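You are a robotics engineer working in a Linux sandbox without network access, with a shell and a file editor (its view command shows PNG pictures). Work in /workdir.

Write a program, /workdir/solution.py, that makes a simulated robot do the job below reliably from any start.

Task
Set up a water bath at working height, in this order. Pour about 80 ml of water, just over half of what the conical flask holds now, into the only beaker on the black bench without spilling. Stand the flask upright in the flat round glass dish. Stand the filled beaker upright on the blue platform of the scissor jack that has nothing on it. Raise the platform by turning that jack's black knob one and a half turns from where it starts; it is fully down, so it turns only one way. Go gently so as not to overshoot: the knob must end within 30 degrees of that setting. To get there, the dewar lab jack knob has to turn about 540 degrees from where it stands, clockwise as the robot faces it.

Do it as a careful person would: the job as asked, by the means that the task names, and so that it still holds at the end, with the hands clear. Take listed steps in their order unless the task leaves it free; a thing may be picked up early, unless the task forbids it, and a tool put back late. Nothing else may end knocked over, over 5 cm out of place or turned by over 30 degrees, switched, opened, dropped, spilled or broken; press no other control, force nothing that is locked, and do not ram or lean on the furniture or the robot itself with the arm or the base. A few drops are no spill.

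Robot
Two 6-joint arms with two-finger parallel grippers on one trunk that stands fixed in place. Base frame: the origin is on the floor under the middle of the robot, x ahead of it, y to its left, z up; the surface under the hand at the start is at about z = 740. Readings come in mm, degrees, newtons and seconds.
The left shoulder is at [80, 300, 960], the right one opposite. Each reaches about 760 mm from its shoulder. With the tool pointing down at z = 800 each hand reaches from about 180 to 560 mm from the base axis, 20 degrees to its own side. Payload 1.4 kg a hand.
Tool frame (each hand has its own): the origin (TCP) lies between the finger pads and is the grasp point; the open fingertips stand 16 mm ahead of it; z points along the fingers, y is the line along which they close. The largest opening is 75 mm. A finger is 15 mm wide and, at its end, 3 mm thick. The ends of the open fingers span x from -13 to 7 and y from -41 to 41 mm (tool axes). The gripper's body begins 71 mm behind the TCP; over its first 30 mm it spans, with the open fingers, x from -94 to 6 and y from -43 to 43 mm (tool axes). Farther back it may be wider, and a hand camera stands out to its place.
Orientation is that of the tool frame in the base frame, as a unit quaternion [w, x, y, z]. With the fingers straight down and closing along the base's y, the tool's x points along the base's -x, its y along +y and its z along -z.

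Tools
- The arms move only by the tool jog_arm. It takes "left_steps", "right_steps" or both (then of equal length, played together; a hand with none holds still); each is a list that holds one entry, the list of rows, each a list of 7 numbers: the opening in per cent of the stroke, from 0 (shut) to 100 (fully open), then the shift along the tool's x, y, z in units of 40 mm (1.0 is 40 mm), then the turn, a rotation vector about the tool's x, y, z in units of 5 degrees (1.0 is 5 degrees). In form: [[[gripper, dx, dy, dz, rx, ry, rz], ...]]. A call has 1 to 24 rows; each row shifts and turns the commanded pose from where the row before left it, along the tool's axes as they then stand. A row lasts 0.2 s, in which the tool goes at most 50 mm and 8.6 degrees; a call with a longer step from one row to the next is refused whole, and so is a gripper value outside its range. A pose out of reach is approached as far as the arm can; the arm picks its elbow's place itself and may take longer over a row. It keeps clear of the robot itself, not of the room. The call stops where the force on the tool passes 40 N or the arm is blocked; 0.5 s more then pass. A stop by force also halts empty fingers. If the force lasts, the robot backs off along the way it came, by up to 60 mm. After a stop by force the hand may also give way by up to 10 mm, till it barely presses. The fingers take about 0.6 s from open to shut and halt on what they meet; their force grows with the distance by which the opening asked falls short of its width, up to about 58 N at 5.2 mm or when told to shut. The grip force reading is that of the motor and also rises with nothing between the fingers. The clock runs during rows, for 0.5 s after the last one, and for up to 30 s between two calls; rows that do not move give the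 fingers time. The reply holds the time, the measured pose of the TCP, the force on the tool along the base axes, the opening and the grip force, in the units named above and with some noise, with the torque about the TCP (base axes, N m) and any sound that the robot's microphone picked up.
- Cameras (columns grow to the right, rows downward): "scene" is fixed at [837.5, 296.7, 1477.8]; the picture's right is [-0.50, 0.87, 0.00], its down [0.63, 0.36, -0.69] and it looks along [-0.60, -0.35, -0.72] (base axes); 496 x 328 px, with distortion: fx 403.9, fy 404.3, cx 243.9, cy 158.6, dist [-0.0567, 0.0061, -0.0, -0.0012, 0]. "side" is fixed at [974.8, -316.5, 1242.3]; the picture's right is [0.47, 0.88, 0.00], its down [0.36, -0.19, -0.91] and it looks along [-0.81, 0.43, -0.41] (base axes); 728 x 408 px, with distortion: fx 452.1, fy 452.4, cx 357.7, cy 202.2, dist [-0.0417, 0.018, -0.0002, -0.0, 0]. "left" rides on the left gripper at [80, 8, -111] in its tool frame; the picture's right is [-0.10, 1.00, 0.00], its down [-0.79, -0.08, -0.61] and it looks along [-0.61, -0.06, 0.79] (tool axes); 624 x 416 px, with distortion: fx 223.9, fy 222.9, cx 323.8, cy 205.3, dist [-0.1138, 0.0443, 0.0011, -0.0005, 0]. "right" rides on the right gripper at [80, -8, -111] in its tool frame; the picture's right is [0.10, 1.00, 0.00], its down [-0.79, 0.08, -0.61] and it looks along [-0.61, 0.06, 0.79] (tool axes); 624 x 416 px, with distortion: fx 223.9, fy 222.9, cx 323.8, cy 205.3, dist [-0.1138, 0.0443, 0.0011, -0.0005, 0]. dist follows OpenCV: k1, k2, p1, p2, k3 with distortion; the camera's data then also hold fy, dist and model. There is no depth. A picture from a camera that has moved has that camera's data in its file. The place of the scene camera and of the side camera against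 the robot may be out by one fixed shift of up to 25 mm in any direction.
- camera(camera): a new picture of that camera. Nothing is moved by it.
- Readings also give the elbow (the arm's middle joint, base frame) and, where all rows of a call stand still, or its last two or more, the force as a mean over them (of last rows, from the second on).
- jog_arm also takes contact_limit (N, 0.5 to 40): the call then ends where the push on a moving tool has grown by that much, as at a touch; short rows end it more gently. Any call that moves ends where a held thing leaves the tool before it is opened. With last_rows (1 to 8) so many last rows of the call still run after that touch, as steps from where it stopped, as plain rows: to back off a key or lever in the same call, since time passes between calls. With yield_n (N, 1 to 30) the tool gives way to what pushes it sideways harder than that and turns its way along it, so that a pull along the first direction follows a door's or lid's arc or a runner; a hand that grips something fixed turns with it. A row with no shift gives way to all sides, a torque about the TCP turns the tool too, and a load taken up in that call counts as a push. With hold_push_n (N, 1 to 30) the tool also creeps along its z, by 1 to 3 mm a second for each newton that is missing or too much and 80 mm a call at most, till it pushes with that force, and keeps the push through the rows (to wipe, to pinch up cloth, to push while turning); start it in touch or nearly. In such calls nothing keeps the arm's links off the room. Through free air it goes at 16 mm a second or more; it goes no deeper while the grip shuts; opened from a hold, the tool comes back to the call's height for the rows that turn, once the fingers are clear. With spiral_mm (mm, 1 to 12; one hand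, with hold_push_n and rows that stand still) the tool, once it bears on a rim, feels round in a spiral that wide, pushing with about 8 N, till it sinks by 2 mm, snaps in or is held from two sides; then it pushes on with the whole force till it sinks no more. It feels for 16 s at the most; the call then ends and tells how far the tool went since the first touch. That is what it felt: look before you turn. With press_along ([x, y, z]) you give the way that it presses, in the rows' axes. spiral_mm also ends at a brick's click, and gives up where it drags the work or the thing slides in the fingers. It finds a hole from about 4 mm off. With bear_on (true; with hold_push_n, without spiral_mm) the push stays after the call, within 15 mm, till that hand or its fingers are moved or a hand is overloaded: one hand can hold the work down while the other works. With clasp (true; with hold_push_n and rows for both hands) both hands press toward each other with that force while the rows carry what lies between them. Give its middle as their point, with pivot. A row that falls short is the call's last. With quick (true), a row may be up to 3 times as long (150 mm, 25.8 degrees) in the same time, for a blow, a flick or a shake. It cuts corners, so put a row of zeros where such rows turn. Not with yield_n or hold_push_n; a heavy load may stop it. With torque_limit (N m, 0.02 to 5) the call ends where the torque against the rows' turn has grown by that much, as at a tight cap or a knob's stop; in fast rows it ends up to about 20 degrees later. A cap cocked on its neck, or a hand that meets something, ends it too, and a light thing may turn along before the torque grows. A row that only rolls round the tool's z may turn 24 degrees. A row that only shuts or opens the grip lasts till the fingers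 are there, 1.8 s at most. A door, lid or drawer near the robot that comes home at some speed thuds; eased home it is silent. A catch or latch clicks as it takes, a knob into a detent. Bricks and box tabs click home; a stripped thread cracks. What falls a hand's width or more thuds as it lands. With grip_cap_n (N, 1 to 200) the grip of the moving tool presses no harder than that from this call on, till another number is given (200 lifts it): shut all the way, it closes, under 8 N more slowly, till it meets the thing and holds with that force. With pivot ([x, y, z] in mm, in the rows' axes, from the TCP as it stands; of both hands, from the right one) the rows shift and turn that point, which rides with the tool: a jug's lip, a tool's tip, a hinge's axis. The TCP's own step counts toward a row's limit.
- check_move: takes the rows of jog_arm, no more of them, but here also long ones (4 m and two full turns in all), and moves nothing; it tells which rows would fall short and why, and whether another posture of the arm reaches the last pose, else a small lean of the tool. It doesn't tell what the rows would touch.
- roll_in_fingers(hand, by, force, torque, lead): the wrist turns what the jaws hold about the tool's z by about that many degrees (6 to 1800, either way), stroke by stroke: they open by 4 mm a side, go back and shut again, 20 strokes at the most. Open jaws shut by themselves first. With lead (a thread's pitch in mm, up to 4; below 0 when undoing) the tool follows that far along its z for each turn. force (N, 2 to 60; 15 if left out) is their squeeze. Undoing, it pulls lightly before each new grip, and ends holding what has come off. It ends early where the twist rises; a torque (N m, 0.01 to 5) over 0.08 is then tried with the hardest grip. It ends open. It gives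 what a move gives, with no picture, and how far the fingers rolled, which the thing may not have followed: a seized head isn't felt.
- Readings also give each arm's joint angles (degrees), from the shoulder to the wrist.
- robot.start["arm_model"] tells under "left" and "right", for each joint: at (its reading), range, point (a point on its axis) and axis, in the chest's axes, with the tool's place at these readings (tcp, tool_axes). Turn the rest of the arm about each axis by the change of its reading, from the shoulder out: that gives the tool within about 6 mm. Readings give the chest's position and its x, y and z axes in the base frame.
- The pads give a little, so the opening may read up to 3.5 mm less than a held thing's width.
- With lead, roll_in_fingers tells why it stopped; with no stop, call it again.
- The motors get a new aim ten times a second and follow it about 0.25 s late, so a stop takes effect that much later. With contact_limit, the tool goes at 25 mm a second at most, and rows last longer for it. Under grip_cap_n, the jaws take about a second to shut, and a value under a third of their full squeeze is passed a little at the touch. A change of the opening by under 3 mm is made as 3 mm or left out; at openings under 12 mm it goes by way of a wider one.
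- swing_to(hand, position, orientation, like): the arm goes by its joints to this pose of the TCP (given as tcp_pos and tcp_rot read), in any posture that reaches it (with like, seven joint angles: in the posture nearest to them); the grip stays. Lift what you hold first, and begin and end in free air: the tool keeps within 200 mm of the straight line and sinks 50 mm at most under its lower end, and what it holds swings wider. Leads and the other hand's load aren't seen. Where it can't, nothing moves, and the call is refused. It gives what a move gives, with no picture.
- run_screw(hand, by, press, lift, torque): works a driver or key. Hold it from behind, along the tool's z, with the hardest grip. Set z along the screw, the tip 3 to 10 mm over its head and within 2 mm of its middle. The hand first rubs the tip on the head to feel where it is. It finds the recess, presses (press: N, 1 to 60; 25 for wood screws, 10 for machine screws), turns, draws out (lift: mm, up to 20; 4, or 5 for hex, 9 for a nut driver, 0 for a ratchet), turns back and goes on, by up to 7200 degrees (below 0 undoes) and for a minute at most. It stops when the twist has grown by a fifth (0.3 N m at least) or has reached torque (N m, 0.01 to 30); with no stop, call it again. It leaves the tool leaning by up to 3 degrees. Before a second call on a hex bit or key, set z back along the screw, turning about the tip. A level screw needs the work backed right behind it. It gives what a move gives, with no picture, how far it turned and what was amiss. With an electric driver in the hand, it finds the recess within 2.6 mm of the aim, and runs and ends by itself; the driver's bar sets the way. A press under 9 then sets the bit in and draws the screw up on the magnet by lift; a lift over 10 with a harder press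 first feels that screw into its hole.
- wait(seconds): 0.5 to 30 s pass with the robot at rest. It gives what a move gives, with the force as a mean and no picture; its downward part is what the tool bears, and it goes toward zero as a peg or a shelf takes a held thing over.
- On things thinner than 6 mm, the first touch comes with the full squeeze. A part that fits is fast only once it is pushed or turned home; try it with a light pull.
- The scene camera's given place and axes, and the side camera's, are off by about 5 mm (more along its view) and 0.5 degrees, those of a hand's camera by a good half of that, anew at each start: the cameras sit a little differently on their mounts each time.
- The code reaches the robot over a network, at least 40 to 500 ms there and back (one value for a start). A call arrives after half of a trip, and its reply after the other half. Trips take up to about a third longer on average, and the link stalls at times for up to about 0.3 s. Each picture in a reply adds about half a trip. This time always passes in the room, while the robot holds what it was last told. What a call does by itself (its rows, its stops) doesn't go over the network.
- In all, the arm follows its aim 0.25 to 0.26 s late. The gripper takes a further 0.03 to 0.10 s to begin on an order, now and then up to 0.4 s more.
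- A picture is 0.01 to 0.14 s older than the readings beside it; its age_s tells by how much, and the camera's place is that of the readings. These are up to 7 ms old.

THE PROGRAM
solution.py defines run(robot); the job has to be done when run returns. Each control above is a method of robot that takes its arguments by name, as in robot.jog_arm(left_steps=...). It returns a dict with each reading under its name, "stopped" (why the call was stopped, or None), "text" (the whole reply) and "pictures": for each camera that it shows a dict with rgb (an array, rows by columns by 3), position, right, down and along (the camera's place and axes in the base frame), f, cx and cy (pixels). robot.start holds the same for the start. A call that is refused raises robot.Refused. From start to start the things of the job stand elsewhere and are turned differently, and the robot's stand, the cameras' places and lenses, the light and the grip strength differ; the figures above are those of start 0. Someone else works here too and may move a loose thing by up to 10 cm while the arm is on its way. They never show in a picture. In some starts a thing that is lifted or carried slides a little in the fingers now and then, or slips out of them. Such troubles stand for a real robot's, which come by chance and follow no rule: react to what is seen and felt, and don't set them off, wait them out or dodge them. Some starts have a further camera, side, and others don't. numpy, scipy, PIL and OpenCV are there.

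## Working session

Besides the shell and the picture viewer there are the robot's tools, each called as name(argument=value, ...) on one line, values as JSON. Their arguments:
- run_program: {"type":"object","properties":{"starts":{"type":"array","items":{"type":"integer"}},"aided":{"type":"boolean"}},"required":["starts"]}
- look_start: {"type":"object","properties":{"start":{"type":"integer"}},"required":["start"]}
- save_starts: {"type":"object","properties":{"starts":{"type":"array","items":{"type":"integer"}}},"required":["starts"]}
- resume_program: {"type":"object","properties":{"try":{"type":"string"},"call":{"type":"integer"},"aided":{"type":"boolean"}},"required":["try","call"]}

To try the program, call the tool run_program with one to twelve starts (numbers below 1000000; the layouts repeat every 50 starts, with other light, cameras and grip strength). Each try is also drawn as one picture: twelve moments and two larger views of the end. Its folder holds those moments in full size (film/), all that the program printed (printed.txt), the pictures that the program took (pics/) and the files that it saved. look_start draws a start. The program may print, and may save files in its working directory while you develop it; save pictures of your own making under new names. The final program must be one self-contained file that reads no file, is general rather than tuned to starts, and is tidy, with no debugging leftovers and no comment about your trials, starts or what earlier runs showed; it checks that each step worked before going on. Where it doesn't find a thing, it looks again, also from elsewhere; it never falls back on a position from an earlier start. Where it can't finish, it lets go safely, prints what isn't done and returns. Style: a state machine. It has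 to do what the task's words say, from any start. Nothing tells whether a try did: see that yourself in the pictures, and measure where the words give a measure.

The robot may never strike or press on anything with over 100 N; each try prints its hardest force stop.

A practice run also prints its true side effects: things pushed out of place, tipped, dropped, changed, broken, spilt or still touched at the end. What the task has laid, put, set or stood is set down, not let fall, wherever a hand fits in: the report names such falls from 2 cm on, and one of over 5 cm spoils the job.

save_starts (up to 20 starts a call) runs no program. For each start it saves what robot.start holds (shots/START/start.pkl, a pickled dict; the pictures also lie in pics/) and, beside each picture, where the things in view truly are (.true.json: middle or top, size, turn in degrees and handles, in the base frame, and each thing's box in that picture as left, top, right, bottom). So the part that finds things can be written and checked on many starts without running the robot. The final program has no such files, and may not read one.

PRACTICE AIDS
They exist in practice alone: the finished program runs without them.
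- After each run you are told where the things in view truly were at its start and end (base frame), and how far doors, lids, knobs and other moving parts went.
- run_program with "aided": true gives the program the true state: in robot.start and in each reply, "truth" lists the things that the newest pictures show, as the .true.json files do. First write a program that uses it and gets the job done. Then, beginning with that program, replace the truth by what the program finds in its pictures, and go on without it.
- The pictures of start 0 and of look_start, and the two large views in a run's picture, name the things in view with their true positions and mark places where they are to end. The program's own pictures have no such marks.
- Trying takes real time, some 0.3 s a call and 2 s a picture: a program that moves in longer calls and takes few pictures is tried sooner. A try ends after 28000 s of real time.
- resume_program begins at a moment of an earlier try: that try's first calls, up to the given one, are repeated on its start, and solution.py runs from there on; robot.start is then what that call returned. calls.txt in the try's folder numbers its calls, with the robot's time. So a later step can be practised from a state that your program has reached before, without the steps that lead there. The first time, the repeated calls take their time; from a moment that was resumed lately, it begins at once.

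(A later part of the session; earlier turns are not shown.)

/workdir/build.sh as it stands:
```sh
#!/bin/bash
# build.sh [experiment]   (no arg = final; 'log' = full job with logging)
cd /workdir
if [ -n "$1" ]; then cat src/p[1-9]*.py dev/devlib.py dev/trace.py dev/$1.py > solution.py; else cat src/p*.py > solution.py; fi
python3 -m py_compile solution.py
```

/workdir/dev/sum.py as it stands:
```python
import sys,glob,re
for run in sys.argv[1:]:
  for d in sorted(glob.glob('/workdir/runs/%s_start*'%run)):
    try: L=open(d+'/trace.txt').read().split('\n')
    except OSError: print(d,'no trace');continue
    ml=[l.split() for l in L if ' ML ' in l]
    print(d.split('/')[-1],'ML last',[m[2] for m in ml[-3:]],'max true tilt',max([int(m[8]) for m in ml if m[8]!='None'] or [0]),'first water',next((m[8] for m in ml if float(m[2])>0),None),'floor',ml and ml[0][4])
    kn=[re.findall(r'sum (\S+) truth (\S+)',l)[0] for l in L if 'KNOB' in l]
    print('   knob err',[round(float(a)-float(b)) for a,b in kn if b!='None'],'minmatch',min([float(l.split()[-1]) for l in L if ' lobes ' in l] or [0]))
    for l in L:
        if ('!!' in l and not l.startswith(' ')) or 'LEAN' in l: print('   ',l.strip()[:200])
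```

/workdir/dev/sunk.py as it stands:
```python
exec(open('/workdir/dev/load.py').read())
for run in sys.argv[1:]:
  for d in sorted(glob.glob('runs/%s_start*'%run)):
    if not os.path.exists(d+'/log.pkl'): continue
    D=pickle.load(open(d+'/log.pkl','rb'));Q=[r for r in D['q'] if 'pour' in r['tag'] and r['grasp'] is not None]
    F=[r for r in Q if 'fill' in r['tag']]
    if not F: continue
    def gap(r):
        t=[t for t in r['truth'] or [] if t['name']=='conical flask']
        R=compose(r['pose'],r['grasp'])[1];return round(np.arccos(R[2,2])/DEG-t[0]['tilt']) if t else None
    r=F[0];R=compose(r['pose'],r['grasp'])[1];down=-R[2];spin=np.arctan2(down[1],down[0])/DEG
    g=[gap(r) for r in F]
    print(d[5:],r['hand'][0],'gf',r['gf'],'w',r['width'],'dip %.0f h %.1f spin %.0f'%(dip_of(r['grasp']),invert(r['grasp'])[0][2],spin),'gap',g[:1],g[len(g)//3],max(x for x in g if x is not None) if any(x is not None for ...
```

run_program(starts=[114,118,110,111], aided=true)

```text
start 114: the program ran to its end; ended at 382 s after 297 calls; force stops 0; side effects: none; picture: runs/038_start114/film.png
truly, at the start (base frame, mm): conical flask middle [611.0, -181.0, 812.0], turned 119.0 degrees; lab beaker middle [377.0, 164.0, 787.0], turned -134.0 degrees; petri dish middle [421.0, -295.0, 747.0], turned -109.0 degrees; dewar lab jack top top [580.0, 0.0, 796.0], turned -90.0 degrees; dewar lab jack knob middle [483.0, 0.0, 768.0], turned to -0.0 degrees (shut 0.0, open 5040.0); wiping cloth middle [457.0, 478.0, 741.0], its own corners [[334.0, 604.0, 741.0], [330.0, 365.0, 741.0], [571.0, 358.0, 741.0], [576.0, 597.0, 741.0]], 100% lying open; lid middle [640.0, 360.0, 829.0], turned -90.0 degrees; silica sand jar middle [640.0, 360.0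, 786.0], turned -90.0 degrees; soapy water tray middle [628.0, -400.0, 761.0], turned -90.0 degrees; lid middle [640.0, 440.0, 829.0], turned -90.0 degrees; lab thermometer middle [360.0, -550.0, 745.0], turned -90.0 degrees; silica gel jar middle [640.0, 440.0, 786.0], turned -90.0 degrees; marker pen middle [430.0, -600.0, 749.0], turned -90.0 degrees; dewar lab jack thrust collar middle [490.0, 0.0, 768.0], slid to -0.0 (shut -2.0, open 70.0); front organiser lid middle [747.0, 277.0, 896.0], turned to -0.0 degrees (shut 0.0, open 100.0); dewar lab jack lower inner arm middle [536.0, 0.0, 764.0], turned to -0.0 degrees (shut -2.0, open 62.0)
truly, at the end (base frame, mm): conical flask middle [643.0, -164.0, 812.0], turned 118.0 degrees; lab beaker middle [377.0, 164.0, 787.0], turned -134.0 degrees; petri dish middle [421.0, -295.0, 747.0], turned -109.0 degrees; dewar lab jack top top [580.0, 0.0, 796.0], turned -90.0 degrees; dewar lab jack knob middle [483.0, 0.0, 768.0], turned to -0.0 degrees (shut 0.0, open 5040.0); lid middle [640.0, 360.0, 829.0], turned -90.0 degrees; lid middle [640.0, 440.0, 829.0], turned -90.0 degrees; wiping cloth middle [457.0, 478.0, 741.0], its own corners [[334.0, 604.0, 741.0], [330.0, 365.0, 741.0], [571.0, 358.0, 741.0], [576.0, 597.0, 741.0]], 100% lying open; silica sand jar middle [640.0, 360.0, 786.0], turned -90.0 degrees; silica gel jar middle [640.0, 440.0, 786.0], turned -90.0 degrees; front organiser lid middle [747.0, 277.0, 896.0], turned to -0.0 degrees (shut 0.0, open 100.0); soapy water tray middle [628.0, -400.0, 761.0], turned -90.0 degrees; lab thermometer middle [360.0, -550.0, 745.0], turned -90.0 degrees; marker pen middle [430.0, -600.0, 749.0], turned -90.0 degrees; second organiser lid middle [804.0,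 277.0, 896.0], turned to -0.0 degrees (shut 0.0, open 100.0); slit foam collar middle [815.0, -386.0, 907.0]
truly, parts that move: dewar lab jack knob turns from 0 (shut) to 5040 (open) degrees: -0 at the start, -0 to -0 on the way, -0 at the end; dewar lab jack thrust collar slides from -2 (shut) to 70 (open) mm: -0 at the start, -0 to -0 on the way, -0 at the end; front organiser lid turns from 0 (shut) to 100 (open) degrees: -0 at the start, -0 to -0 on the way, -0 at the end; dewar lab jack lower inner arm turns from -2 (shut) to 62 (open) degrees: -0 at the start, -0 to -0 on the way, -0 at the end; dewar lab jack platform slides from 0 (shut) to 126 (open) mm: -0 at the start, -0 to -0 on the way, -0 at the end; dewar lab jack upper outer arm turns from -2 (shut) to 62 (open) degrees: -0 at the start, -0 to -0 on the way, -0 at the end; dewar lab jack lower outer arm turns from -2 (shut) to 62 (open) degrees: -0 at the start, -0 to -0 on the way, -0 at the end; second organiser lid turns from 0 (shut) to 100 (open) degrees: -0 at the start, -0 to -0 on the way, -0 at the end
Trouble: injected
mode [1] gauge 80.99557575511106

start 118: the program ran to its end; ended at 426 s after 285 calls; force stops 0; side effects: none; picture: runs/038_start118/film.png
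truly, at the start (base frame, mm): conical flask middle [646.0, -244.0, 812.0], turned -149.0 degrees; lab beaker middle [389.0, 191.0, 787.0], turned 56.0 degrees; petri dish middle [438.0, -220.0, 747.0], turned 69.0 degrees; dewar lab jack top top [580.0, -50.0, 796.0], turned -90.0 degrees; dewar lab jack knob middle [483.0, -50.0, 768.0], turned to -0.0 degrees (shut 0.0, open 5040.0); wiping cloth middle [457.0, 428.0, 741.0], its own corners [[334.0, 554.0, 741.0], [330.0, 315.0, 741.0], [571.0, 308.0, 741.0], [576.0, 547.0, 741.0]], 100% lying open; lid middle [640.0, 310.0, 829.0], turned -90.0 degrees; lid middle [640.0, 390.0, 829.0], turned -90.0 degrees; silica sand jar middle [640.0, 310.0, 786.0], turned -90.0 degrees; silica gel jar middle [640.0, 390.0, 786.0], turned -90.0 degrees; dewar lab jack thrust collar middle [490.0, -50.0, 768.0], slid to -0.0 (shut -2.0, open 70.0); soapy water tray middle [628.0, -450.0, 761.0], turned -90.0 degrees; dewar lab jack lower inner arm middle [536.0, -50.0, 764.0], turned to -0.0 degrees (shut -2.0, open 62.0); dewar lab jack upper inner arm middle [548.0, -50.0, 779.0], turned to -0.0 degrees (shut -2.0, open 62.0); dewar lab jack platform middle [580.0, -50.0, 793.0], slid to -0.0 (shut 0.0, open 126.0); lab thermometer middle [360.0, -600.0, 745.0], turned -90.0 degrees
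truly, at the end (base frame, mm): conical flask middle [634.0, -248.0, 812.0], turned -152.0 degrees; lab beaker middle [389.0, 191.0, 787.0], turned 56.0 degrees; petri dish middle [438.0, -220.0, 747.0], turned 69.0 degrees; dewar lab jack top top [580.0, -50.0, 796.0], turned -90.0 degrees; dewar lab jack knob middle [483.0, -50.0, 768.0], turned to -0.0 degrees (shut 0.0, open 5040.0); lid middle [640.0, 390.0, 829.0], turned -90.0 degrees; lid middle [640.0, 310.0, 829.0], turned -90.0 degrees; wiping cloth middle [457.0, 428.0, 741.0], its own corners [[334.0, 554.0, 741.0], [330.0, 315.0, 741.0], [571.0, 308.0, 741.0], [576.0, 547.0, 741.0]], 100% lying open; silica gel jar middle [640.0, 390.0, 786.0], turned -90.0 degrees; silica sand jar middle [640.0, 310.0, 786.0], turned -90.0 degrees; soapy water tray middle [628.0, -450.0, 761.0], turned -90.0 degrees; front organiser lid middle [747.0, 227.0, 896.0], turned to -0.0 degrees (shut 0.0, open 100.0); lab thermometer middle [360.0, -600.0, 745.0], turned -90.0 degrees; dewar lab jack thrust collar middle [490.0, -50.0, 768.0], slid to -0.0 (shut -2.0, open 70.0); slit foam collar middle [815.0, -436.0, 907.0]; dewar lab jack upper inner arm middle [548.0, -50.0, 779.0], turned to -0.0 degrees (shut -2.0, open 62.0)
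truly, parts that move: dewar lab jack knob turns from 0 (shut) to 5040 (open) degrees: -0 at the start, -0 to -0 on the way, -0 at the end; dewar lab jack thrust collar slides from -2 (shut) to 70 (open) mm: -0 at the start, -0 to -0 on the way, -0 at the end; dewar lab jack lower inner arm turns from -2 (shut) to 62 (open) degrees: -0 at the start, -0 to -0 on the way, -0 at the end; dewar lab jack upper inner arm turns from -2 (shut) to 62 (open) degrees: -0 at the start, -0 to -0 on the way, -0 at the end; dewar lab jack platform slides from 0 (shut) to 126 (open) mm: -0 at the start, -0 to -0 on the way, -0 at the end; front organiser lid turns from 0 (shut) to 100 (open) degrees: -0 at the start, -0 to -0 on the way, -0 at the end; dewar lab jack upper outer arm turns from -2 (shut) to 62 (open) degrees: -0 at the start, -0 to -0 on the way, -0 at the end; dewar lab jack lower outer arm turns from -2 (shut) to 62 (open) degrees: -0 at the start, -0 to -0 on the way, -0 at the end
Trouble: injected
mode [1] gauge 80.12465558570126

start 110: the program ran to its end; ended at 216 s after 171 calls; force stops 0; side effects: none; picture: runs/038_start110/film.png
truly, at the start (base frame, mm): conical flask middle [530.0, -182.0, 812.0], turned 4.0 degrees; lab beaker middle [350.0, 230.0, 787.0], turned 177.0 degrees; petri dish middle [421.0, -315.0, 747.0], turned -117.0 degrees; dewar lab jack top top [530.0, 0.0, 796.0], turned -90.0 degrees; dewar lab jack knob middle [433.0, 0.0, 768.0], turned to -0.0 degrees (shut 0.0, open 5040.0); lid middle [590.0, 360.0, 829.0], turned -90.0 degrees; wiping cloth middle [407.0, 478.0, 741.0], its own corners [[284.0, 604.0, 741.0], [280.0, 365.0, 741.0], [521.0, 358.0, 741.0], [526.0, 597.0, 741.0]], 100%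 lying open; silica sand jar middle [590.0, 360.0, 786.0], turned -90.0 degrees; soapy water tray middle [578.0, -400.0, 761.0], turned -90.0 degrees; lid middle [590.0, 440.0, 829.0], turned -90.0 degrees; silica gel jar middle [590.0, 440.0, 786.0], turned -90.0 degrees; front organiser lid middle [697.0, 277.0, 896.0], turned to -0.0 degrees (shut 0.0, open 100.0); lab thermometer middle [310.0, -550.0, 745.0], turned -90.0 degrees; dewar lab jack thrust collar middle [440.0, 0.0, 768.0], slid to -0.0 (shut -2.0, open 70.0); marker pen middle [380.0, -600.0, 749.0], turned -90.0 degrees; dewar lab jack upper inner arm middle [498.0, 0.0, 779.0], turned to -0.0 degrees (shut -2.0, open 62.0)
truly, at the end (base frame, mm): conical flask middle [536.0, -179.0, 812.0], turned 3.0 degrees; lab beaker middle [350.0, 230.0, 787.0], turned 177.0 degrees; petri dish middle [421.0, -315.0, 747.0], turned -117.0 degrees; dewar lab jack top top [530.0, 0.0, 796.0], turned -90.0 degrees; dewar lab jack knob middle [433.0, 0.0, 768.0], turned to -0.0 degrees (shut 0.0, open 5040.0); lid middle [590.0, 360.0, 829.0], turned -90.0 degrees; lid middle [590.0, 440.0, 829.0], turned -90.0 degrees; front organiser lid middle [697.0, 277.0, 896.0], turned to -0.0 degrees (shut 0.0, open 100.0); silica sand jar middle [590.0, 360.0, 786.0], turned -90.0 degrees; soapy water tray middle [578.0, -400.0, 761.0], turned -90.0 degrees; silica gel jar middle [590.0, 440.0, 786.0], turned -90.0 degrees; wiping cloth middle [407.0, 478.0, 741.0], its own corners [[284.0, 604.0, 741.0], [280.0, 365.0, 741.0], [521.0, 358.0, 741.0], [526.0, 597.0, 741.0]], 100% lying open; slit foam collar middle [765.0, -386.0, 907.0]; second organiser lid middle [754.0, 277.0, 896.0], turned to -0.0 degrees (shut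 0.0, open 100.0); foam pad middle [762.0, -384.0, 882.0]; lab thermometer middle [310.0, -550.0, 745.0], turned -90.0 degrees
truly, parts that move: dewar lab jack knob turns from 0 (shut) to 5040 (open) degrees: -0 at the start, -0 to -0 on the way, -0 at the end; front organiser lid turns from 0 (shut) to 100 (open) degrees: -0 at the start, -0 to -0 on the way, -0 at the end; dewar lab jack thrust collar slides from -2 (shut) to 70 (open) mm: -0 at the start, -0 to -0 on the way, -0 at the end; dewar lab jack upper inner arm turns from -2 (shut) to 62 (open) degrees: -0 at the start, -0 to -0 on the way, -0 at the end; dewar lab jack platform slides from 0 (shut) to 126 (open) mm: -0 at the start, -0 to -0 on the way, -0 at the end; dewar lab jack lower inner arm turns from -2 (shut) to 62 (open) degrees: -0 at the start, -0 to -0 on the way, -0 at the end; dewar lab jack upper outer arm turns from -2 (shut) to 62 (open) degrees: -0 at the start, -0 to -0 on the way, -0 at the end; dewar lab jack lower outer arm turns from -2 (shut) to 62 (open) degrees: -0 at the start, -0 to -0 on the way, -0 at the end
mode [0] gauge 81.86649592452085

start 111: the program ran to its end; ended at 248 s after 190 calls; force stops 0; side effects: none; picture: runs/038_start111/film.png
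truly, at the start (base frame, mm): conical flask middle [535.0, -201.0, 812.0], turned 41.0 degrees; lab beaker middle [408.0, 217.0, 787.0], turned 102.0 degrees; petri dish middle [374.0, -307.0, 747.0], turned 119.0 degrees; dewar lab jack top top [480.0, 0.0, 796.0], turned -90.0 degrees; dewar lab jack knob middle [383.0, 0.0, 768.0], turned to -0.0 degrees (shut 0.0, open 5040.0); lid middle [540.0, 360.0, 829.0], turned -90.0 degrees; silica sand jar middle [540.0, 360.0, 786.0], turned -90.0 degrees; lid middle [540.0, 440.0, 829.0], turned -90.0 degrees; soapy water tray middle [528.0, -400.0, 761.0], turned -90.0 degrees; silica gel jar middle [540.0, 440.0, 786.0], turned -90.0 degrees; wiping cloth middle [357.0, 478.0, 741.0], its own corners [[234.0, 604.0, 741.0], [230.0, 365.0, 741.0], [471.0, 358.0, 741.0], [476.0, 597.0, 741.0]], 100% lying open; front organiser lid middle [647.0, 277.0, 896.0], turned to -0.0 degrees (shut 0.0, open 100.0); second organiser lid middle [704.0, 277.0, 896.0], turned to -0.0 degrees (shut 0.0, open 100.0); ultrasonic cleaner start key middle [704.0, -293.0, 815.0], slid to -0.0 (shut 0.0, open 2.0); dewar lab jack thrust collar middle [390.0, 0.0, 768.0], slid to -0.0 (shut -2.0, open 70.0); dewar lab jack platform middle [480.0, 0.0, 793.0], slid to -0.0 (shut 0.0, open 126.0)
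truly, at the end (base frame, mm): conical flask middle [542.0, -196.0, 812.0], turned 56.0 degrees; lab beaker middle [408.0, 217.0, 787.0], turned 102.0 degrees; petri dish middle [374.0, -307.0, 747.0], turned 119.0 degrees; dewar lab jack top top [480.0, 0.0, 796.0], turned -90.0 degrees; dewar lab jack knob middle [383.0, 0.0, 768.0], turned to -0.0 degrees (shut 0.0, open 5040.0); lid middle [540.0, 360.0, 829.0], turned -90.0 degrees; lid middle [540.0, 440.0, 829.0], turned -90.0 degrees; front organiser lid middle [647.0, 277.0, 896.0], turned to -0.0 degrees (shut 0.0, open 100.0); silica sand jar middle [540.0, 360.0, 786.0], turned -90.0 degrees; soapy water tray middle [528.0, -400.0, 761.0], turned -90.0 degrees; slit foam collar middle [715.0, -386.0, 907.0]; silica gel jar middle [540.0, 440.0, 786.0], turned -90.0 degrees; foam pad middle [712.0, -384.0, 882.0]; second organiser lid middle [704.0, 277.0, 896.0], turned to -0.0 degrees (shut 0.0, open 100.0); ultrasonic cleaner lid middle [712.0, -396.0, 867.0], turned to -0.0 degrees (shut 0.0, open 100.0); wiping cloth middle [357.0, 478.0, 741.0], its own corners [[234.0, 604.0, 741.0], [230.0, 365.0, 741.0], [471.0, 358.0, 741.0], [476.0, 597.0, 741.0]], 100% lying open
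truly, parts that move: dewar lab jack knob turns from 0 (shut) to 5040 (open) degrees: -0 at the start, -0 to -0 on the way, -0 at the end; front organiser lid turns from 0 (shut) to 100 (open) degrees: -0 at the start, -0 to -0 on the way, -0 at the end; second organiser lid turns from 0 (shut) to 100 (open) degrees: -0 at the start, -0 to -0 on the way, -0 at the end; ultrasonic cleaner start key slides from 0 (shut) to 2 (open) mm: -0 at the start, -0 to -0 on the way, -0 at the end; dewar lab jack thrust collar slides from -2 (shut) to 70 (open) mm: -0 at the start, -0 to -0 on the way, -0 at the end; dewar lab jack platform slides from 0 (shut) to 126 (open) mm: -0 at the start, -0 to -0 on the way, -0 at the end; dewar lab jack lower inner arm turns from -2 (shut) to 62 (open) degrees: -0 at the start, -0 to -0 on the way, -0 at the end; dewar lab jack upper outer arm turns from -2 (shut) to 62 (open) degrees: -0 at the start, -0 to -0 on the way, -0 at the end
mode [0] gauge 78.38281524688168
```

```bash
cd /workdir; for s in 114 118 110 111; do echo $s; grep " ML " runs/038_start$s/trace.txt | awk '{printf "%s@%s ", int($3+.5), $9}'; echo; done; python3 dev/sunk.py 038; ./build.sh log
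```

```text
114
0@71 0@73 0@75 0@77 0@79 0@80 0@82 32@84 32@69 32@70 32@71 32@72 32@74 32@75 32@77 32@77 32@79 32@80 32@81 32@83 32@84 32@86 53@86 64@88 63@88 66@88 65@88 72@89 72@89 78@89 76@89 78@90 78@90 81@83 80@83 81@83 
118
0@73 0@75 0@76 0@78 0@80 11@82 23@83 33@84 33@72 33@74 33@75 33@76 33@77 33@78 33@80 33@81 33@83 33@84 33@85 44@86 51@87 70@89 71@89 74@89 73@89 73@89 73@89 80@90 80@90 81@83 80@83 80@83 
110
0@71 0@73 0@75 0@76 0@78 0@80 0@82 21@84 26@85 36@86 52@88 64@89 67@89 71@89 71@89 76@90 78@90 79@90 79@90 83@84 82@84 82@84 
111
0@70 0@72 0@73 0@75 0@77 0@79 0@81 20@83 25@84 45@85 53@86 51@86 65@87 62@87 73@88 73@88 69@88 70@88 79@88 78@88 73@81 73@81 72@81 73@88 73@88 84@89 84@89 78@82 78@82 78@82 
038_start110 r gf 54.6 w 34.7 dip 37 h 119.0 spin -46 gap [0] 1 1
038_start111 r gf 56.0 w 34.3 dip 38 h 116.7 spin 46 gap [2] 1 3
038_start114 r gf 51.7 w 34.9 dip 15 h 113.9 spin 54 gap [1] 2 3
038_start118 r gf 52.3 w 36.0 dip 15 h 117.6 spin 55 gap [-2] -1 0
```

run_program(starts=[119,124,125,126,128,129], aided=true)

```text
start 119: the program ran to its end; ended at 1000 s after 546 calls; force stops 0; side effects: none; picture: runs/039_start119/film.png
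truly, at the start (base frame, mm): conical flask middle [456.0, -299.0, 812.0], turned 32.0 degrees; lab beaker middle [644.0, 164.0, 787.0], turned -80.0 degrees; petri dish middle [340.0, -161.0, 747.0], turned 81.0 degrees; dewar lab jack top top [587.0, -163.0, 796.0], turned -135.0 degrees; dewar lab jack knob middle [518.0, -94.0, 768.0], turned to -0.0 degrees (shut 0.0, open 5040.0); soapy water tray middle [338.0, -479.0, 761.0], turned -135.0 degrees; dewar lab jack platform middle [587.0, -163.0, 793.0], slid to -0.0 (shut 0.0, open 126.0); dewar lab jack upper inner arm middle [565.0, -140.0, 779.0], turned to -0.0 degrees (shut -2.0, open 62.0); dewar lab jack lower inner arm middle [556.0, -132.0, 764.0], turned to -0.0 degrees (shut -2.0, open 62.0); dewar lab jack upper outer arm middle [609.0, -185.0, 779.0], turned to -0.0 degrees (shut -2.0, open 62.0); ultrasonic cleaner start key middle [538.0, -528.0, 815.0], slid to -0.0 (shut 0.0, open 2.0); dewar lab jack lower outer arm middle [618.0, -193.0, 764.0], turned to -0.0 degrees (shut -2.0, open 62.0); dewar lab jack middle [587.0, -163.0, 748.0], turned -135.0 degrees; foam pad middle [480.0, -599.0, 882.0]; slit foam collar middle [480.0, -602.0, 907.0]; ultrasonic cleaner lid middle [471.0, -606.0, 867.0], turned to -0.0 degrees (shut 0.0, open 100.0)
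truly, at the end (base frame, mm): conical flask middle [343.0, -158.0, 824.0], turned 61.0 degrees; lab beaker middle [579.0, -157.0, 857.0], turned -108.0 degrees; petri dish middle [343.0, -158.0, 747.0], turned 80.0 degrees; dewar lab jack top top [590.0, -166.0, 809.0], turned -135.0 degrees; dewar lab jack knob middle [522.0, -98.0, 775.0], turned to 538.8 degrees (shut 0.0, open 5040.0); slit foam collar middle [480.0, -602.0, 907.0]; foam pad middle [480.0, -599.0, 882.0]; ultrasonic cleaner lid middle [471.0, -606.0, 867.0], turned to -0.0 degrees (shut 0.0, open 100.0); ultrasonic cleaner start key middle [538.0, -528.0, 815.0], slid to -0.0 (shut 0.0, open 2.0); soapy water tray middle [338.0, -479.0, 761.0], turned -135.0 degrees; dewar lab jack platform middle [590.0, -166.0, 807.0], slid to 13.5 (shut 0.0, open 126.0); dewar lab jack upper outer arm middle [612.0, -188.0, 791.0], turned to 4.8 degrees (shut -2.0, open 62.0); dewar lab jack upper inner arm middle [568.0, -144.0, 791.0], turned to 4.8 degrees (shut -2.0, open 62.0); ultrasonic cleaner middle [479.0, -612.0, 802.0], turned -136.0 degrees; dewar lab jack lower outer arm middle [621.0, -197.0, 770.0], turned to 4.8 degrees (shut -2.0, open 62.0); dewar lab jack lower inner arm middle [559.0, -135.0, 770.0], turned to 2.4 degrees (shut -2.0, open 62.0)
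truly, parts that move: dewar lab jack knob turns from 0 (shut) to 5040 (open) degrees: -0 at the start, -0 to 538.8 on the way, 538.8 at the end; dewar lab jack platform slides from 0 (shut) to 126 (open) mm: -0 at the start, -0 to 13.5 on the way, 13.5 at the end; dewar lab jack upper inner arm turns from -2 (shut) to 62 (open) degrees: -0 at the start, -0 to 4.8 on the way, 4.8 at the end; dewar lab jack lower inner arm turns from -2 (shut) to 62 (open) degrees: -0 at the start, -0 to 2.4 on the way, 2.4 at the end; dewar lab jack upper outer arm turns from -2 (shut) to 62 (open) degrees: -0 at the start, -0 to 4.8 on the way, 4.8 at the end; ultrasonic cleaner start key slides from 0 (shut) to 2 (open) mm: -0 at the start, -0 to -0 on the way, -0 at the end; dewar lab jack lower outer arm turns from -2 (shut) to 62 (open) degrees: -0 at the start, -0 to 4.8 on the way, 4.8 at the end; ultrasonic cleaner lid turns from 0 (shut) to 100 (open) degrees: -0 at the start, -0 to -0 on the way, -0 at the end

start 124: the program ran to its end; ended at 1028 s after 504 calls; force stops 0; side effects: none; picture: runs/039_start124/film.png
truly, at the start (base frame, mm): conical flask middle [488.0, -126.0, 812.0], turned -35.0 degrees; lab beaker middle [319.0, 132.0, 787.0], turned 168.0 degrees; petri dish middle [358.0, -254.0, 747.0], turned -104.0 degrees; dewar lab jack top top [480.0, 50.0, 796.0], turned -90.0 degrees; dewar lab jack knob middle [383.0, 50.0, 768.0], turned to -0.0 degrees (shut 0.0, open 5040.0); lid middle [540.0, 410.0, 829.0], turned -90.0 degrees; soapy water tray middle [528.0, -350.0, 761.0], turned -90.0 degrees; silica sand jar middle [540.0, 410.0, 786.0], turned -90.0 degrees; lid middle [540.0, 490.0, 829.0], turned -90.0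 degrees; front organiser lid middle [647.0, 327.0, 896.0], turned to -0.0 degrees (shut 0.0, open 100.0); silica gel jar middle [540.0, 490.0, 786.0], turned -90.0 degrees; wiping cloth middle [357.0, 528.0, 741.0], its own corners [[234.0, 654.0, 741.0], [230.0, 415.0, 741.0], [471.0, 408.0, 741.0], [476.0, 647.0, 741.0]], 100% lying open; dewar lab jack thrust collar middle [390.0, 50.0, 768.0], slid to -0.0 (shut -2.0, open 70.0); dewar lab jack upper inner arm middle [448.0, 50.0, 779.0], turned to -0.0 degrees (shut -2.0, open 62.0); dewar lab jack platform middle [480.0, 50.0, 793.0], slid to -0.0 (shut 0.0, open 126.0); lab thermometer middle [260.0, -500.0, 745.0], turned -90.0 degrees
truly, at the end (base frame, mm): conical flask middle [360.0, -256.0, 824.0], turned -50.0 degrees; lab beaker middle [484.0, 50.0, 857.0], turned -146.0 degrees; petri dish middle [360.0, -256.0, 747.0], turned -108.0 degrees; dewar lab jack top top [480.0, 50.0, 809.0], turned -90.0 degrees; dewar lab jack knob middle [384.0, 50.0, 775.0], turned to 539.3 degrees (shut 0.0, open 5040.0); lid middle [540.0, 410.0, 829.0], turned -90.0 degrees; front organiser lid middle [647.0, 327.0, 896.0], turned to -0.0 degrees (shut 0.0, open 100.0); lid middle [540.0, 490.0, 829.0], turned -90.0 degrees; silica sand jar middle [540.0, 410.0, 786.0], turned -90.0 degrees; second organiser lid middle [704.0, 327.0, 896.0], turned to -0.0 degrees (shut 0.0, open 100.0); soapy water tray middle [528.0, -350.0, 761.0], turned -90.0 degrees; slit foam collar middle [715.0, -336.0, 907.0]; silica gel jar middle [540.0, 490.0, 786.0], turned -90.0 degrees; foam pad middle [712.0, -334.0, 882.0]; ultrasonic cleaner lid middle [712.0, -346.0, 867.0], turned to -0.0 degrees (shut 0.0, open 100.0);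 wiping cloth middle [357.0, 528.0, 741.0], its own corners [[234.0, 654.0, 741.0], [230.0, 415.0, 741.0], [471.0, 408.0, 741.0], [476.0, 647.0, 741.0]], 100% lying open
truly, parts that move: dewar lab jack knob turns from 0 (shut) to 5040 (open) degrees: -0 at the start, -0 to 539.3 on the way, 539.3 at the end; front organiser lid turns from 0 (shut) to 100 (open) degrees: -0 at the start, -0 to -0 on the way, -0 at the end; dewar lab jack thrust collar slides from -2 (shut) to 70 (open) mm: -0 at the start, -0 to 6.8 on the way, 6.8 at the end; dewar lab jack upper inner arm turns from -2 (shut) to 62 (open) degrees: -0 at the start, -0 to 4.8 on the way, 4.8 at the end; dewar lab jack platform slides from 0 (shut) to 126 (open) mm: -0 at the start, -0 to 13.5 on the way, 13.5 at the end; second organiser lid turns from 0 (shut) to 100 (open) degrees: -0 at the start, -0 to -0 on the way, -0 at the end; dewar lab jack lower inner arm turns from -2 (shut) to 62 (open) degrees: -0 at the start, -0 to 2.4 on the way, 2.4 at the end; dewar lab jack upper outer arm turns from -2 (shut) to 62 (open) degrees: -0 at the start, -0 to 4.8 on the way, 4.8 at the end
Trouble: the beaker has slid in the fingers

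start 125: the program ran to its end; ended at 691 s after 417 calls; force stops 0; side effects: none; picture: runs/039_start125/film.png
truly, at the start (base frame, mm): conical flask middle [570.0, -225.0, 812.0], turned 164.0 degrees; lab beaker middle [339.0, 87.0, 787.0], turned -96.0 degrees; petri dish middle [446.0, -372.0, 747.0], turned -40.0 degrees; dewar lab jack top top [530.0, -50.0, 796.0], turned -90.0 degrees; dewar lab jack knob middle [433.0, -50.0, 768.0], turned to -0.0 degrees (shut 0.0, open 5040.0); wiping cloth middle [407.0, 428.0, 741.0], its own corners [[284.0, 554.0, 741.0], [280.0, 315.0, 741.0], [521.0, 308.0, 741.0], [526.0, 547.0, 741.0]], 100% lying open; lid middle [590.0, 310.0, 829.0], turned -90.0 degrees; lid middle [590.0, 390.0, 829.0], turned -90.0 degrees; silica sand jar middle [590.0, 310.0, 786.0], turned -90.0 degrees; silica gel jar middle [590.0, 390.0, 786.0], turned -90.0 degrees; soapy water tray middle [578.0, -450.0, 761.0], turned -90.0 degrees; dewar lab jack thrust collar middle [440.0, -50.0, 768.0], slid to -0.0 (shut -2.0, open 70.0); dewar lab jack lower inner arm middle [486.0, -50.0, 764.0], turned to -0.0 degrees (shut -2.0, open 62.0); dewar lab jack platform middle [530.0, -50.0, 793.0], slid to -0.0 (shut 0.0, open 126.0); front organiser lid middle [697.0, 227.0, 896.0], turned to -0.0 degrees (shut 0.0, open 100.0); dewar lab jack middle [530.0, -50.0, 748.0], turned -90.0 degrees
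truly, at the end (base frame, mm): conical flask middle [447.0, -375.0, 824.0], turned 154.0 degrees; lab beaker middle [528.0, -52.0, 857.0], turned -55.0 degrees; petri dish middle [448.0, -375.0, 747.0], turned -41.0 degrees; dewar lab jack top top [527.0, -50.0, 809.0], turned -90.0 degrees; dewar lab jack knob middle [431.0, -50.0, 775.0], turned to 538.4 degrees (shut 0.0, open 5040.0); lid middle [590.0, 310.0, 829.0], turned -90.0 degrees; lid middle [590.0, 390.0, 829.0], turned -90.0 degrees; wiping cloth middle [407.0, 428.0, 741.0], its own corners [[284.0, 554.0, 741.0], [280.0, 315.0, 741.0], [521.0, 308.0, 741.0], [526.0, 547.0, 741.0]], 100% lying open; silica sand jar middle [590.0, 310.0, 786.0], turned -90.0 degrees; silica gel jar middle [590.0, 390.0, 786.0], turned -90.0 degrees; front organiser lid middle [697.0, 227.0, 896.0], turned to -0.0 degrees (shut 0.0, open 100.0); soapy water tray middle [578.0, -450.0, 761.0], turned -90.0 degrees; second organiser lid middle [754.0, 227.0, 896.0], turned to -0.0 degrees (shut 0.0, open 100.0); slit foam collar middle [765.0, -436.0, 907.0]; foam pad middle [762.0, -434.0, 882.0]; ultrasonic cleaner lid middle [762.0, -446.0, 867.0], turned to -0.0 degrees (shut 0.0, open 100.0)
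truly, parts that move: dewar lab jack knob turns from 0 (shut) to 5040 (open) degrees: -0 at the start, -0 to 538.4 on the way, 538.4 at the end; dewar lab jack thrust collar slides from -2 (shut) to 70 (open) mm: -0 at the start, -0 to -0 on the way, -0 at the end; dewar lab jack lower inner arm turns from -2 (shut) to 62 (open) degrees: -0 at the start, -0 to 2.4 on the way, 2.4 at the end; dewar lab jack platform slides from 0 (shut) to 126 (open) mm: -0 at the start, -0 to 13.5 on the way, 13.5 at the end; front organiser lid turns from 0 (shut) to 100 (open) degrees: -0 at the start, -0 to -0 on the way, -0 at the end; dewar lab jack upper outer arm turns from -2 (shut) to 62 (open) degrees: -0 at the start, -0 to 4.8 on the way, 4.8 at the end; dewar lab jack lower outer arm turns from -2 (shut) to 62 (open) degrees: -0 at the start, -0 to 4.8 on the way, 4.8 at the end; second organiser lid turns from 0 (shut) to 100 (open) degrees: -0 at the start, -0 to -0 on the way, -0 at the end

start 126: the program ran to its end; ended at 785 s after 460 calls; force stops 0; side effects: none; picture: runs/039_start126/film.png
truly, at the start (base frame, mm): conical flask middle [550.0, -206.0, 812.0], turned 134.0 degrees; lab beaker middle [475.0, 331.0, 787.0], turned 108.0 degrees; petri dish middle [400.0, -279.0, 747.0], turned 58.0 degrees; dewar lab jack top top [530.0, 50.0, 796.0], turned -90.0 degrees; dewar lab jack knob middle [433.0, 50.0, 768.0], turned to -0.0 degrees (shut 0.0, open 5040.0); lid middle [590.0, 410.0, 829.0], turned -90.0 degrees; soapy water tray middle [578.0, -350.0, 761.0], turned -90.0 degrees; silica sand jar middle [590.0, 410.0, 786.0], turned -90.0 degrees; lab thermometer middle [310.0, -500.0, 745.0], turned -90.0 degrees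; wiping cloth middle [407.0, 528.0, 741.0], its own corners [[284.0, 654.0, 741.0], [280.0, 415.0, 741.0], [521.0, 408.0, 741.0], [526.0, 647.0, 741.0]], 100% lying open; lid middle [590.0, 490.0, 829.0], turned -90.0 degrees; dewar lab jack thrust collar middle [440.0, 50.0, 768.0], slid to -0.0 (shut -2.0, open 70.0); marker pen middle [380.0, -550.0, 749.0], turned -90.0 degrees; silica gel jar middle [590.0, 490.0, 786.0], turned -90.0 degrees; dewar lab jack lower inner arm middle [486.0, 50.0, 764.0], turned to -0.0 degrees (shut -2.0, open 62.0); front organiser lid middle [697.0, 327.0, 896.0], turned to -0.0 degrees (shut 0.0, open 100.0)
truly, at the end (base frame, mm): conical flask middle [402.0, -280.0, 824.0], turned 161.0 degrees; lab beaker middle [527.0, 46.0, 857.0], turned 76.0 degrees; petri dish middle [402.0, -280.0, 747.0], turned 55.0 degrees; dewar lab jack top top [529.0, 50.0, 809.0], turned -90.0 degrees; dewar lab jack knob middle [433.0, 50.0, 775.0], turned to 537.1 degrees (shut 0.0, open 5040.0); lid middle [590.0, 410.0, 829.0], turned -90.0 degrees; lid middle [590.0, 490.0, 829.0], turned -90.0 degrees; front organiser lid middle [697.0, 327.0, 896.0], turned to -0.0 degrees (shut 0.0, open 100.0); silica sand jar middle [590.0, 410.0, 786.0], turned -90.0 degrees; soapy water tray middle [578.0, -350.0, 761.0], turned -90.0 degrees; silica gel jar middle [590.0, 490.0, 786.0], turned -90.0 degrees; lab thermometer middle [310.0, -500.0, 745.0], turned -90.0 degrees; second organiser lid middle [754.0, 327.0, 896.0], turned to -0.0 degrees (shut 0.0, open 100.0); slit foam collar middle [765.0, -336.0, 907.0]; wiping cloth middle [407.0, 528.0, 741.0], its own corners [[284.0, 654.0, 741.0], [280.0, 415.0, 741.0], [521.0, 408.0, 741.0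], [526.0, 647.0, 741.0]], 100% lying open; marker pen middle [380.0, -550.0, 749.0], turned -90.0 degrees
truly, parts that move: dewar lab jack knob turns from 0 (shut) to 5040 (open) degrees: -0 at the start, -0 to 537.1 on the way, 537.1 at the end; dewar lab jack thrust collar slides from -2 (shut) to 70 (open) mm: -0 at the start, -0 to 6.8 on the way, 6.8 at the end; dewar lab jack lower inner arm turns from -2 (shut) to 62 (open) degrees: -0 at the start, -0 to 2.4 on the way, 2.4 at the end; front organiser lid turns from 0 (shut) to 100 (open) degrees: -0 at the start, -0 to -0 on the way, -0 at the end; dewar lab jack platform slides from 0 (shut) to 126 (open) mm: -0 at the start, -0 to 13.4 on the way, 13.4 at the end; dewar lab jack upper outer arm turns from -2 (shut) to 62 (open) degrees: -0 at the start, -0 to 4.8 on the way, 4.8 at the end; dewar lab jack lower outer arm turns from -2 (shut) to 62 (open) degrees: -0 at the start, -0 to 4.8 on the way, 4.8 at the end; second organiser lid turns from 0 (shut) to 100 (open) degrees: -0 at the start, -0 to -0 on the way, -0 at the end

start 128: the program ran to its end; ended at 675 s after 451 calls; force stops 0; side effects: none; picture: runs/039_start128/film.png
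truly, at the start (base frame, mm): conical flask middle [603.0, -225.0, 812.0], turned 161.0 degrees; lab beaker middle [442.0, 274.0, 787.0], turned 167.0 degrees; petri dish middle [434.0, -184.0, 747.0], turned 111.0 degrees; dewar lab jack top top [580.0, 0.0, 796.0], turned -90.0 degrees; dewar lab jack knob middle [483.0, 0.0, 768.0], turned to -0.0 degrees (shut 0.0, open 5040.0); wiping cloth middle [457.0, 478.0, 741.0], its own corners [[334.0, 604.0, 741.0], [330.0, 365.0, 741.0], [571.0, 358.0, 741.0], [576.0, 597.0, 741.0]], 100% lying open; lid middle [640.0, 360.0, 829.0], turned -90.0 degrees; silica sand jar middle [640.0, 360.0, 786.0], turned -90.0 degrees; lid middle [640.0, 440.0, 829.0], turned -90.0 degrees; soapy water tray middle [628.0, -400.0, 761.0], turned -90.0 degrees; lab thermometer middle [360.0, -550.0, 745.0], turned -90.0 degrees; silica gel jar middle [640.0, 440.0, 786.0], turned -90.0 degrees; marker pen middle [430.0, -600.0, 749.0], turned -90.0 degrees; dewar lab jack thrust collar middle [490.0, 0.0, 768.0], slid to -0.0 (shut -2.0, open 70.0); front organiser lid middle [747.0, 277.0, 896.0], turned to -0.0 degrees (shut 0.0, open 100.0); dewar lab jack lower inner arm middle [536.0, 0.0, 764.0], turned to -0.0 degrees (shut -2.0, open 62.0)
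truly, at the end (base frame, mm): conical flask middle [435.0, -186.0, 824.0], turned 174.0 degrees; lab beaker middle [578.0, -5.0, 857.0], turned 171.0 degrees; petri dish middle [435.0, -186.0, 747.0], turned 111.0 degrees; dewar lab jack top top [576.0, 1.0, 809.0], turned -90.0 degrees; dewar lab jack knob middle [480.0, 0.0, 775.0], turned to 538.3 degrees (shut 0.0, open 5040.0); lid middle [640.0, 360.0, 829.0], turned -90.0 degrees; lid middle [640.0, 440.0, 829.0], turned -90.0 degrees; wiping cloth middle [457.0, 478.0, 741.0], its own corners [[334.0, 604.0, 741.0], [330.0, 365.0, 741.0], [571.0, 358.0, 741.0], [576.0, 597.0, 741.0]], 100% lying open; silica sand jar middle [640.0, 360.0, 786.0], turned -90.0 degrees; silica gel jar middle [640.0, 440.0, 786.0], turned -90.0 degrees; front organiser lid middle [747.0, 277.0, 896.0], turned to -0.0 degrees (shut 0.0, open 100.0); soapy water tray middle [628.0, -400.0, 761.0], turned -90.0 degrees; lab thermometer middle [360.0, -550.0, 745.0], turned -90.0 degrees; marker pen middle [430.0, -600.0, 749.0], turned -90.0 degrees; second organiser lid middle [804.0, 277.0, 896.0], turned to -0.0 degrees (shut 0.0, open 100.0); slit foam collar middle [815.0, -386.0, 907.0]
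truly, parts that move: dewar lab jack knob turns from 0 (shut) to 5040 (open) degrees: -0 at the start, -0 to 538.3 on the way, 538.3 at the end; dewar lab jack thrust collar slides from -2 (shut) to 70 (open) mm: -0 at the start, -0 to 6.8 on the way, 6.8 at the end; front organiser lid turns from 0 (shut) to 100 (open) degrees: -0 at the start, -0 to -0 on the way, -0 at the end; dewar lab jack lower inner arm turns from -2 (shut) to 62 (open) degrees: -0 at the start, -0 to 2.4 on the way, 2.4 at the end; dewar lab jack upper inner arm turns from -2 (shut) to 62 (open) degrees: -0 at the start, -0 to 4.8 on the way, 4.8 at the end; dewar lab jack platform slides from 0 (shut) to 126 (open) mm: -0 at the start, -0 to 13.5 on the way, 13.5 at the end; dewar lab jack upper outer arm turns from -2 (shut) to 62 (open) degrees: -0 at the start, -0 to 4.8 on the way, 4.8 at the end; dewar lab jack lower outer arm turns from -2 (shut) to 62 (open) degrees: -0 at the start, -0 to 4.8 on the way, 4.8 at the end

start 129: the program ran to its end; ended at 747 s after 415 calls; force stops 0; side effects: none; picture: runs/039_start129/film.png
truly, at the start (base frame, mm): conical flask middle [540.0, -258.0, 812.0], turned 168.0 degrees; lab beaker middle [338.0, 156.0, 787.0], turned -34.0 degrees; petri dish middle [347.0, -156.0, 747.0], turned 133.0 degrees; dewar lab jack top top [530.0, 0.0, 796.0], turned -90.0 degrees; dewar lab jack knob middle [433.0, 0.0, 768.0], turned to -0.0 degrees (shut 0.0, open 5040.0); lid middle [590.0, 360.0, 829.0], turned -90.0 degrees; wiping cloth middle [407.0, 478.0, 741.0], its own corners [[284.0, 604.0, 741.0], [280.0, 365.0, 741.0], [521.0, 358.0, 741.0], [526.0, 597.0, 741.0]], 100% lying open; silica sand jar middle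 [590.0, 360.0, 786.0], turned -90.0 degrees; lid middle [590.0, 440.0, 829.0], turned -90.0 degrees; soapy water tray middle [578.0, -400.0, 761.0], turned -90.0 degrees; silica gel jar middle [590.0, 440.0, 786.0], turned -90.0 degrees; front organiser lid middle [697.0, 277.0, 896.0], turned to -0.0 degrees (shut 0.0, open 100.0); lab thermometer middle [310.0, -550.0, 745.0], turned -90.0 degrees; dewar lab jack thrust collar middle [440.0, 0.0, 768.0], slid to -0.0 (shut -2.0, open 70.0); marker pen middle [380.0, -600.0, 749.0], turned -90.0 degrees; dewar lab jack upper inner arm middle [498.0, 0.0, 779.0], turned to -0.0 degrees (shut -2.0, open 62.0)
truly, at the end (base frame, mm): conical flask middle [347.0, -157.0, 824.0], turned -172.0 degrees; lab beaker middle [534.0, -2.0, 857.0], turned 1.0 degrees; petri dish middle [347.0, -157.0, 747.0], turned 131.0 degrees; dewar lab jack top top [533.0, 0.0, 809.0], turned -90.0 degrees; dewar lab jack knob middle [437.0, -1.0, 775.0], turned to 538.7 degrees (shut 0.0, open 5040.0); lid middle [590.0, 360.0, 829.0], turned -90.0 degrees; lid middle [590.0, 440.0, 829.0], turned -90.0 degrees; front organiser lid middle [697.0, 277.0, 896.0], turned to -0.0 degrees (shut 0.0, open 100.0); silica sand jar middle [590.0, 360.0, 786.0], turned -90.0 degrees; wiping cloth middle [407.0, 478.0, 741.0], its own corners [[284.0, 604.0, 741.0], [280.0, 365.0, 741.0], [521.0, 358.0, 741.0], [526.0, 597.0, 741.0]], 100% lying open; soapy water tray middle [578.0, -400.0, 761.0], turned -90.0 degrees; second organiser lid middle [754.0, 277.0, 896.0], turned to -0.0 degrees (shut 0.0, open 100.0); slit foam collar middle [765.0, -386.0, 907.0]; foam pad middle [762.0, -384.0, 882.0]; lab thermometer middle [310.0, -550.0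, 745.0], turned -90.0 degrees; ultrasonic cleaner lid middle [762.0, -396.0, 867.0], turned to -0.0 degrees (shut 0.0, open 100.0)
truly, parts that move: dewar lab jack knob turns from 0 (shut) to 5040 (open) degrees: -0 at the start, -0 to 538.7 on the way, 538.7 at the end; front organiser lid turns from 0 (shut) to 100 (open) degrees: -0 at the start, -0 to -0 on the way, -0 at the end; dewar lab jack thrust collar slides from -2 (shut) to 70 (open) mm: -0 at the start, -0 to 6.8 on the way, 6.8 at the end; dewar lab jack upper inner arm turns from -2 (shut) to 62 (open) degrees: -0 at the start, -0 to 4.8 on the way, 4.8 at the end; second organiser lid turns from 0 (shut) to 100 (open) degrees: -0 at the start, -0 to -0 on the way, -0 at the end; dewar lab jack platform slides from 0 (shut) to 126 (open) mm: -0 at the start, -0 to 13.5 on the way, 13.5 at the end; dewar lab jack lower inner arm turns from -2 (shut) to 62 (open) degrees: -0 at the start, -0 to 2.4 on the way, 2.4 at the end; dewar lab jack upper outer arm turns from -2 (shut) to 62 (open) degrees: -0 at the start, -0 to 4.8 on the way, 4.8 at the end
```

```bash
cd /workdir; python3 dev/sum.py 039 | cut -c1-190; python3 dev/sunk.py 039; cp -r src dev/src_039; python3 -c "
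import pickle
s=pickle.load(open('shots/3/start.pkl','rb'));print(s.keys());print(s['text'][:1500])"
```

```text
039_start119 ML last ['76.6', '75.8', '75.8'] max true tilt 89 first water 83 floor 4.25
   knob err [0, 2, 1, 1, 1, 1, 1, 1, 1, 2, 1, 1, 1, 1, 1, 0, 2, 1, 2, 1, 0, 1, 2, 0, 2, 0, 1, 0, 0, 0] minmatch 0.63
    417 LEAN m 1.11 [ 341.59 -149.97  751.5 ] [-1.  1.  0.] true 1
039_start124 ML last ['81.9', '81.9', '81.9'] max true tilt 91 first water 83 floor 3.00
   knob err [0, 0, 0, 0, 1, -1, -1, 0, 1, 1, 1, 0, 0, 0, 0, -1, 1, 1] minmatch 0.71
    367 LEAN m 1.11 [ 370.62 -258.87  751.5 ] [0. 0. 0.] true 0
    400 stand_beaker !! Trouble('the beaker has slid in the fingers')
039_start125 ML last ['81.9', '81.9', '81.9'] max true tilt 90 first water 83 floor 4.00
   knob err [0, 0, -2, -1, 0, -1, -1, -1, -1, 0, -1, 0, -1, 0, 0, 0, 0, 0] minmatch 0.68
    332 LEAN m 1.08 [ 453.4 -373.6  751.5] [ 0. -4.  0.] true 3
039_start126 ML last ['78.4', '78.4', '78.4'] max true tilt 89 first water 82 floor 4.00
   knob err [0, 1, 0, 1, 0, 0, 0, 0, 1, 0, 0, 0, 0, 1, 1, 1, 2, -1] minmatch 0.67
    412 LEAN m 1.14 [ 403.37 -279.96  751.5 ] [0. 0. 0.] true 1
039_start128 ML last ['78.4', '78.4', '78.4'] max true tilt 90 first water 83 floor 2.75
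   knob err [0, 1, 1, 1, 1, 0, 1, 0, 0, 1, -1, 1, 1, 0, 1, 0, 1, 0] minmatch 0.69
    352 LEAN m 1.14 [ 435.95 -180.22  751.5 ] [-1.  0.  0.] true 0
039_start129 ML last ['89.7', '89.7', '89.7'] max true tilt 90 first water 84 floor 2.75
   knob err [0, 2, 0, 0, 0, -1, 1, 0, 2, 0, 0, 1, 0, 0, 1, 1, 1, 0] minmatch 0.72
    367 LEAN m 1.09 [ 352.05 -161.76  751.5 ] [-2.  1.  0.] true 1
039_start119 r gf 54.2 w 35.6 dip 15 h 118.5 spin 54 gap [3] 3 4
039_start124 r gf 50.8 w 35.7 dip 15 h 114.5 spin -54 gap [4] 4 4
039_start125 r gf 55.7 w 35.4 dip 15 h 116.2 spin -55 gap [0] 1 1
039_start126 r gf 51.0 w 35.8 dip 15 h 112.9 spin 54 gap [5] 5 7
039_start128 r gf 56.9 w 36.0 dip 15 h 116.5 spin 54 gap [1] 1 3
039_start129 r gf 57.7 w 35.5 dip 16 h 113.6 spin 55 gap [1] 0 1
dict_keys(['stopped', 'text', 'time_s', 'left_tcp_pos', 'left_tcp_rot', 'left_contact_force', 'left_ft_torque', 'left_grip_width', 'left_gripper_force', 'left_joint angles', 'left_elbow', 'right_tcp_pos', 'right_tcp_rot', 'right_contact_force', 'right_ft_torque', 'right_grip_width', 'right_gripper_force', 'right_joint angles', 'right_elbow', 'chest position', 'chest axes', 'pictures', 'arm_model'])
time_s: 0.0
left_tcp_pos: [395.8, 301.7, 887.5]
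left_tcp_rot: [-0.002, 0.001, 1.0, 0.003]
left_contact_force: [-0.6, -0.7, 0.4]
left_ft_torque: [0.0, 0.0, -0.02]
left_grip_width: 75.0
left_gripper_force: 0.0
left_joint angles: [-0.1, 26.6, 0.0, 93.0, 60.7, 90.3, -0.2]
left_elbow: [197.8, 300.1, 1196.0]
right_tcp_pos: [397.4, -300.1, 884.3]
right_tcp_rot: [0.001, -0.004, 1.0, -0.003]
right_contact_force: [-0.2, 0.9, -0.7]
right_ft_torque: [0.02, 0.0, 0.03]
right_grip_width: 75.0
right_gripper_force: 0.1
right_joint angles: [0.2, 26.8, 0.0, 93.3, 59.9, 90.3, -0.3]
right_elbow: [199.0, -299.1, 1195.9]
chest position: [0.0, -0.1, 960.0]
chest axes: [[1.0, 0.0, 0.0], [0.0, 1.0, 0.0], [0.0, 0.0, 1.0]]
```

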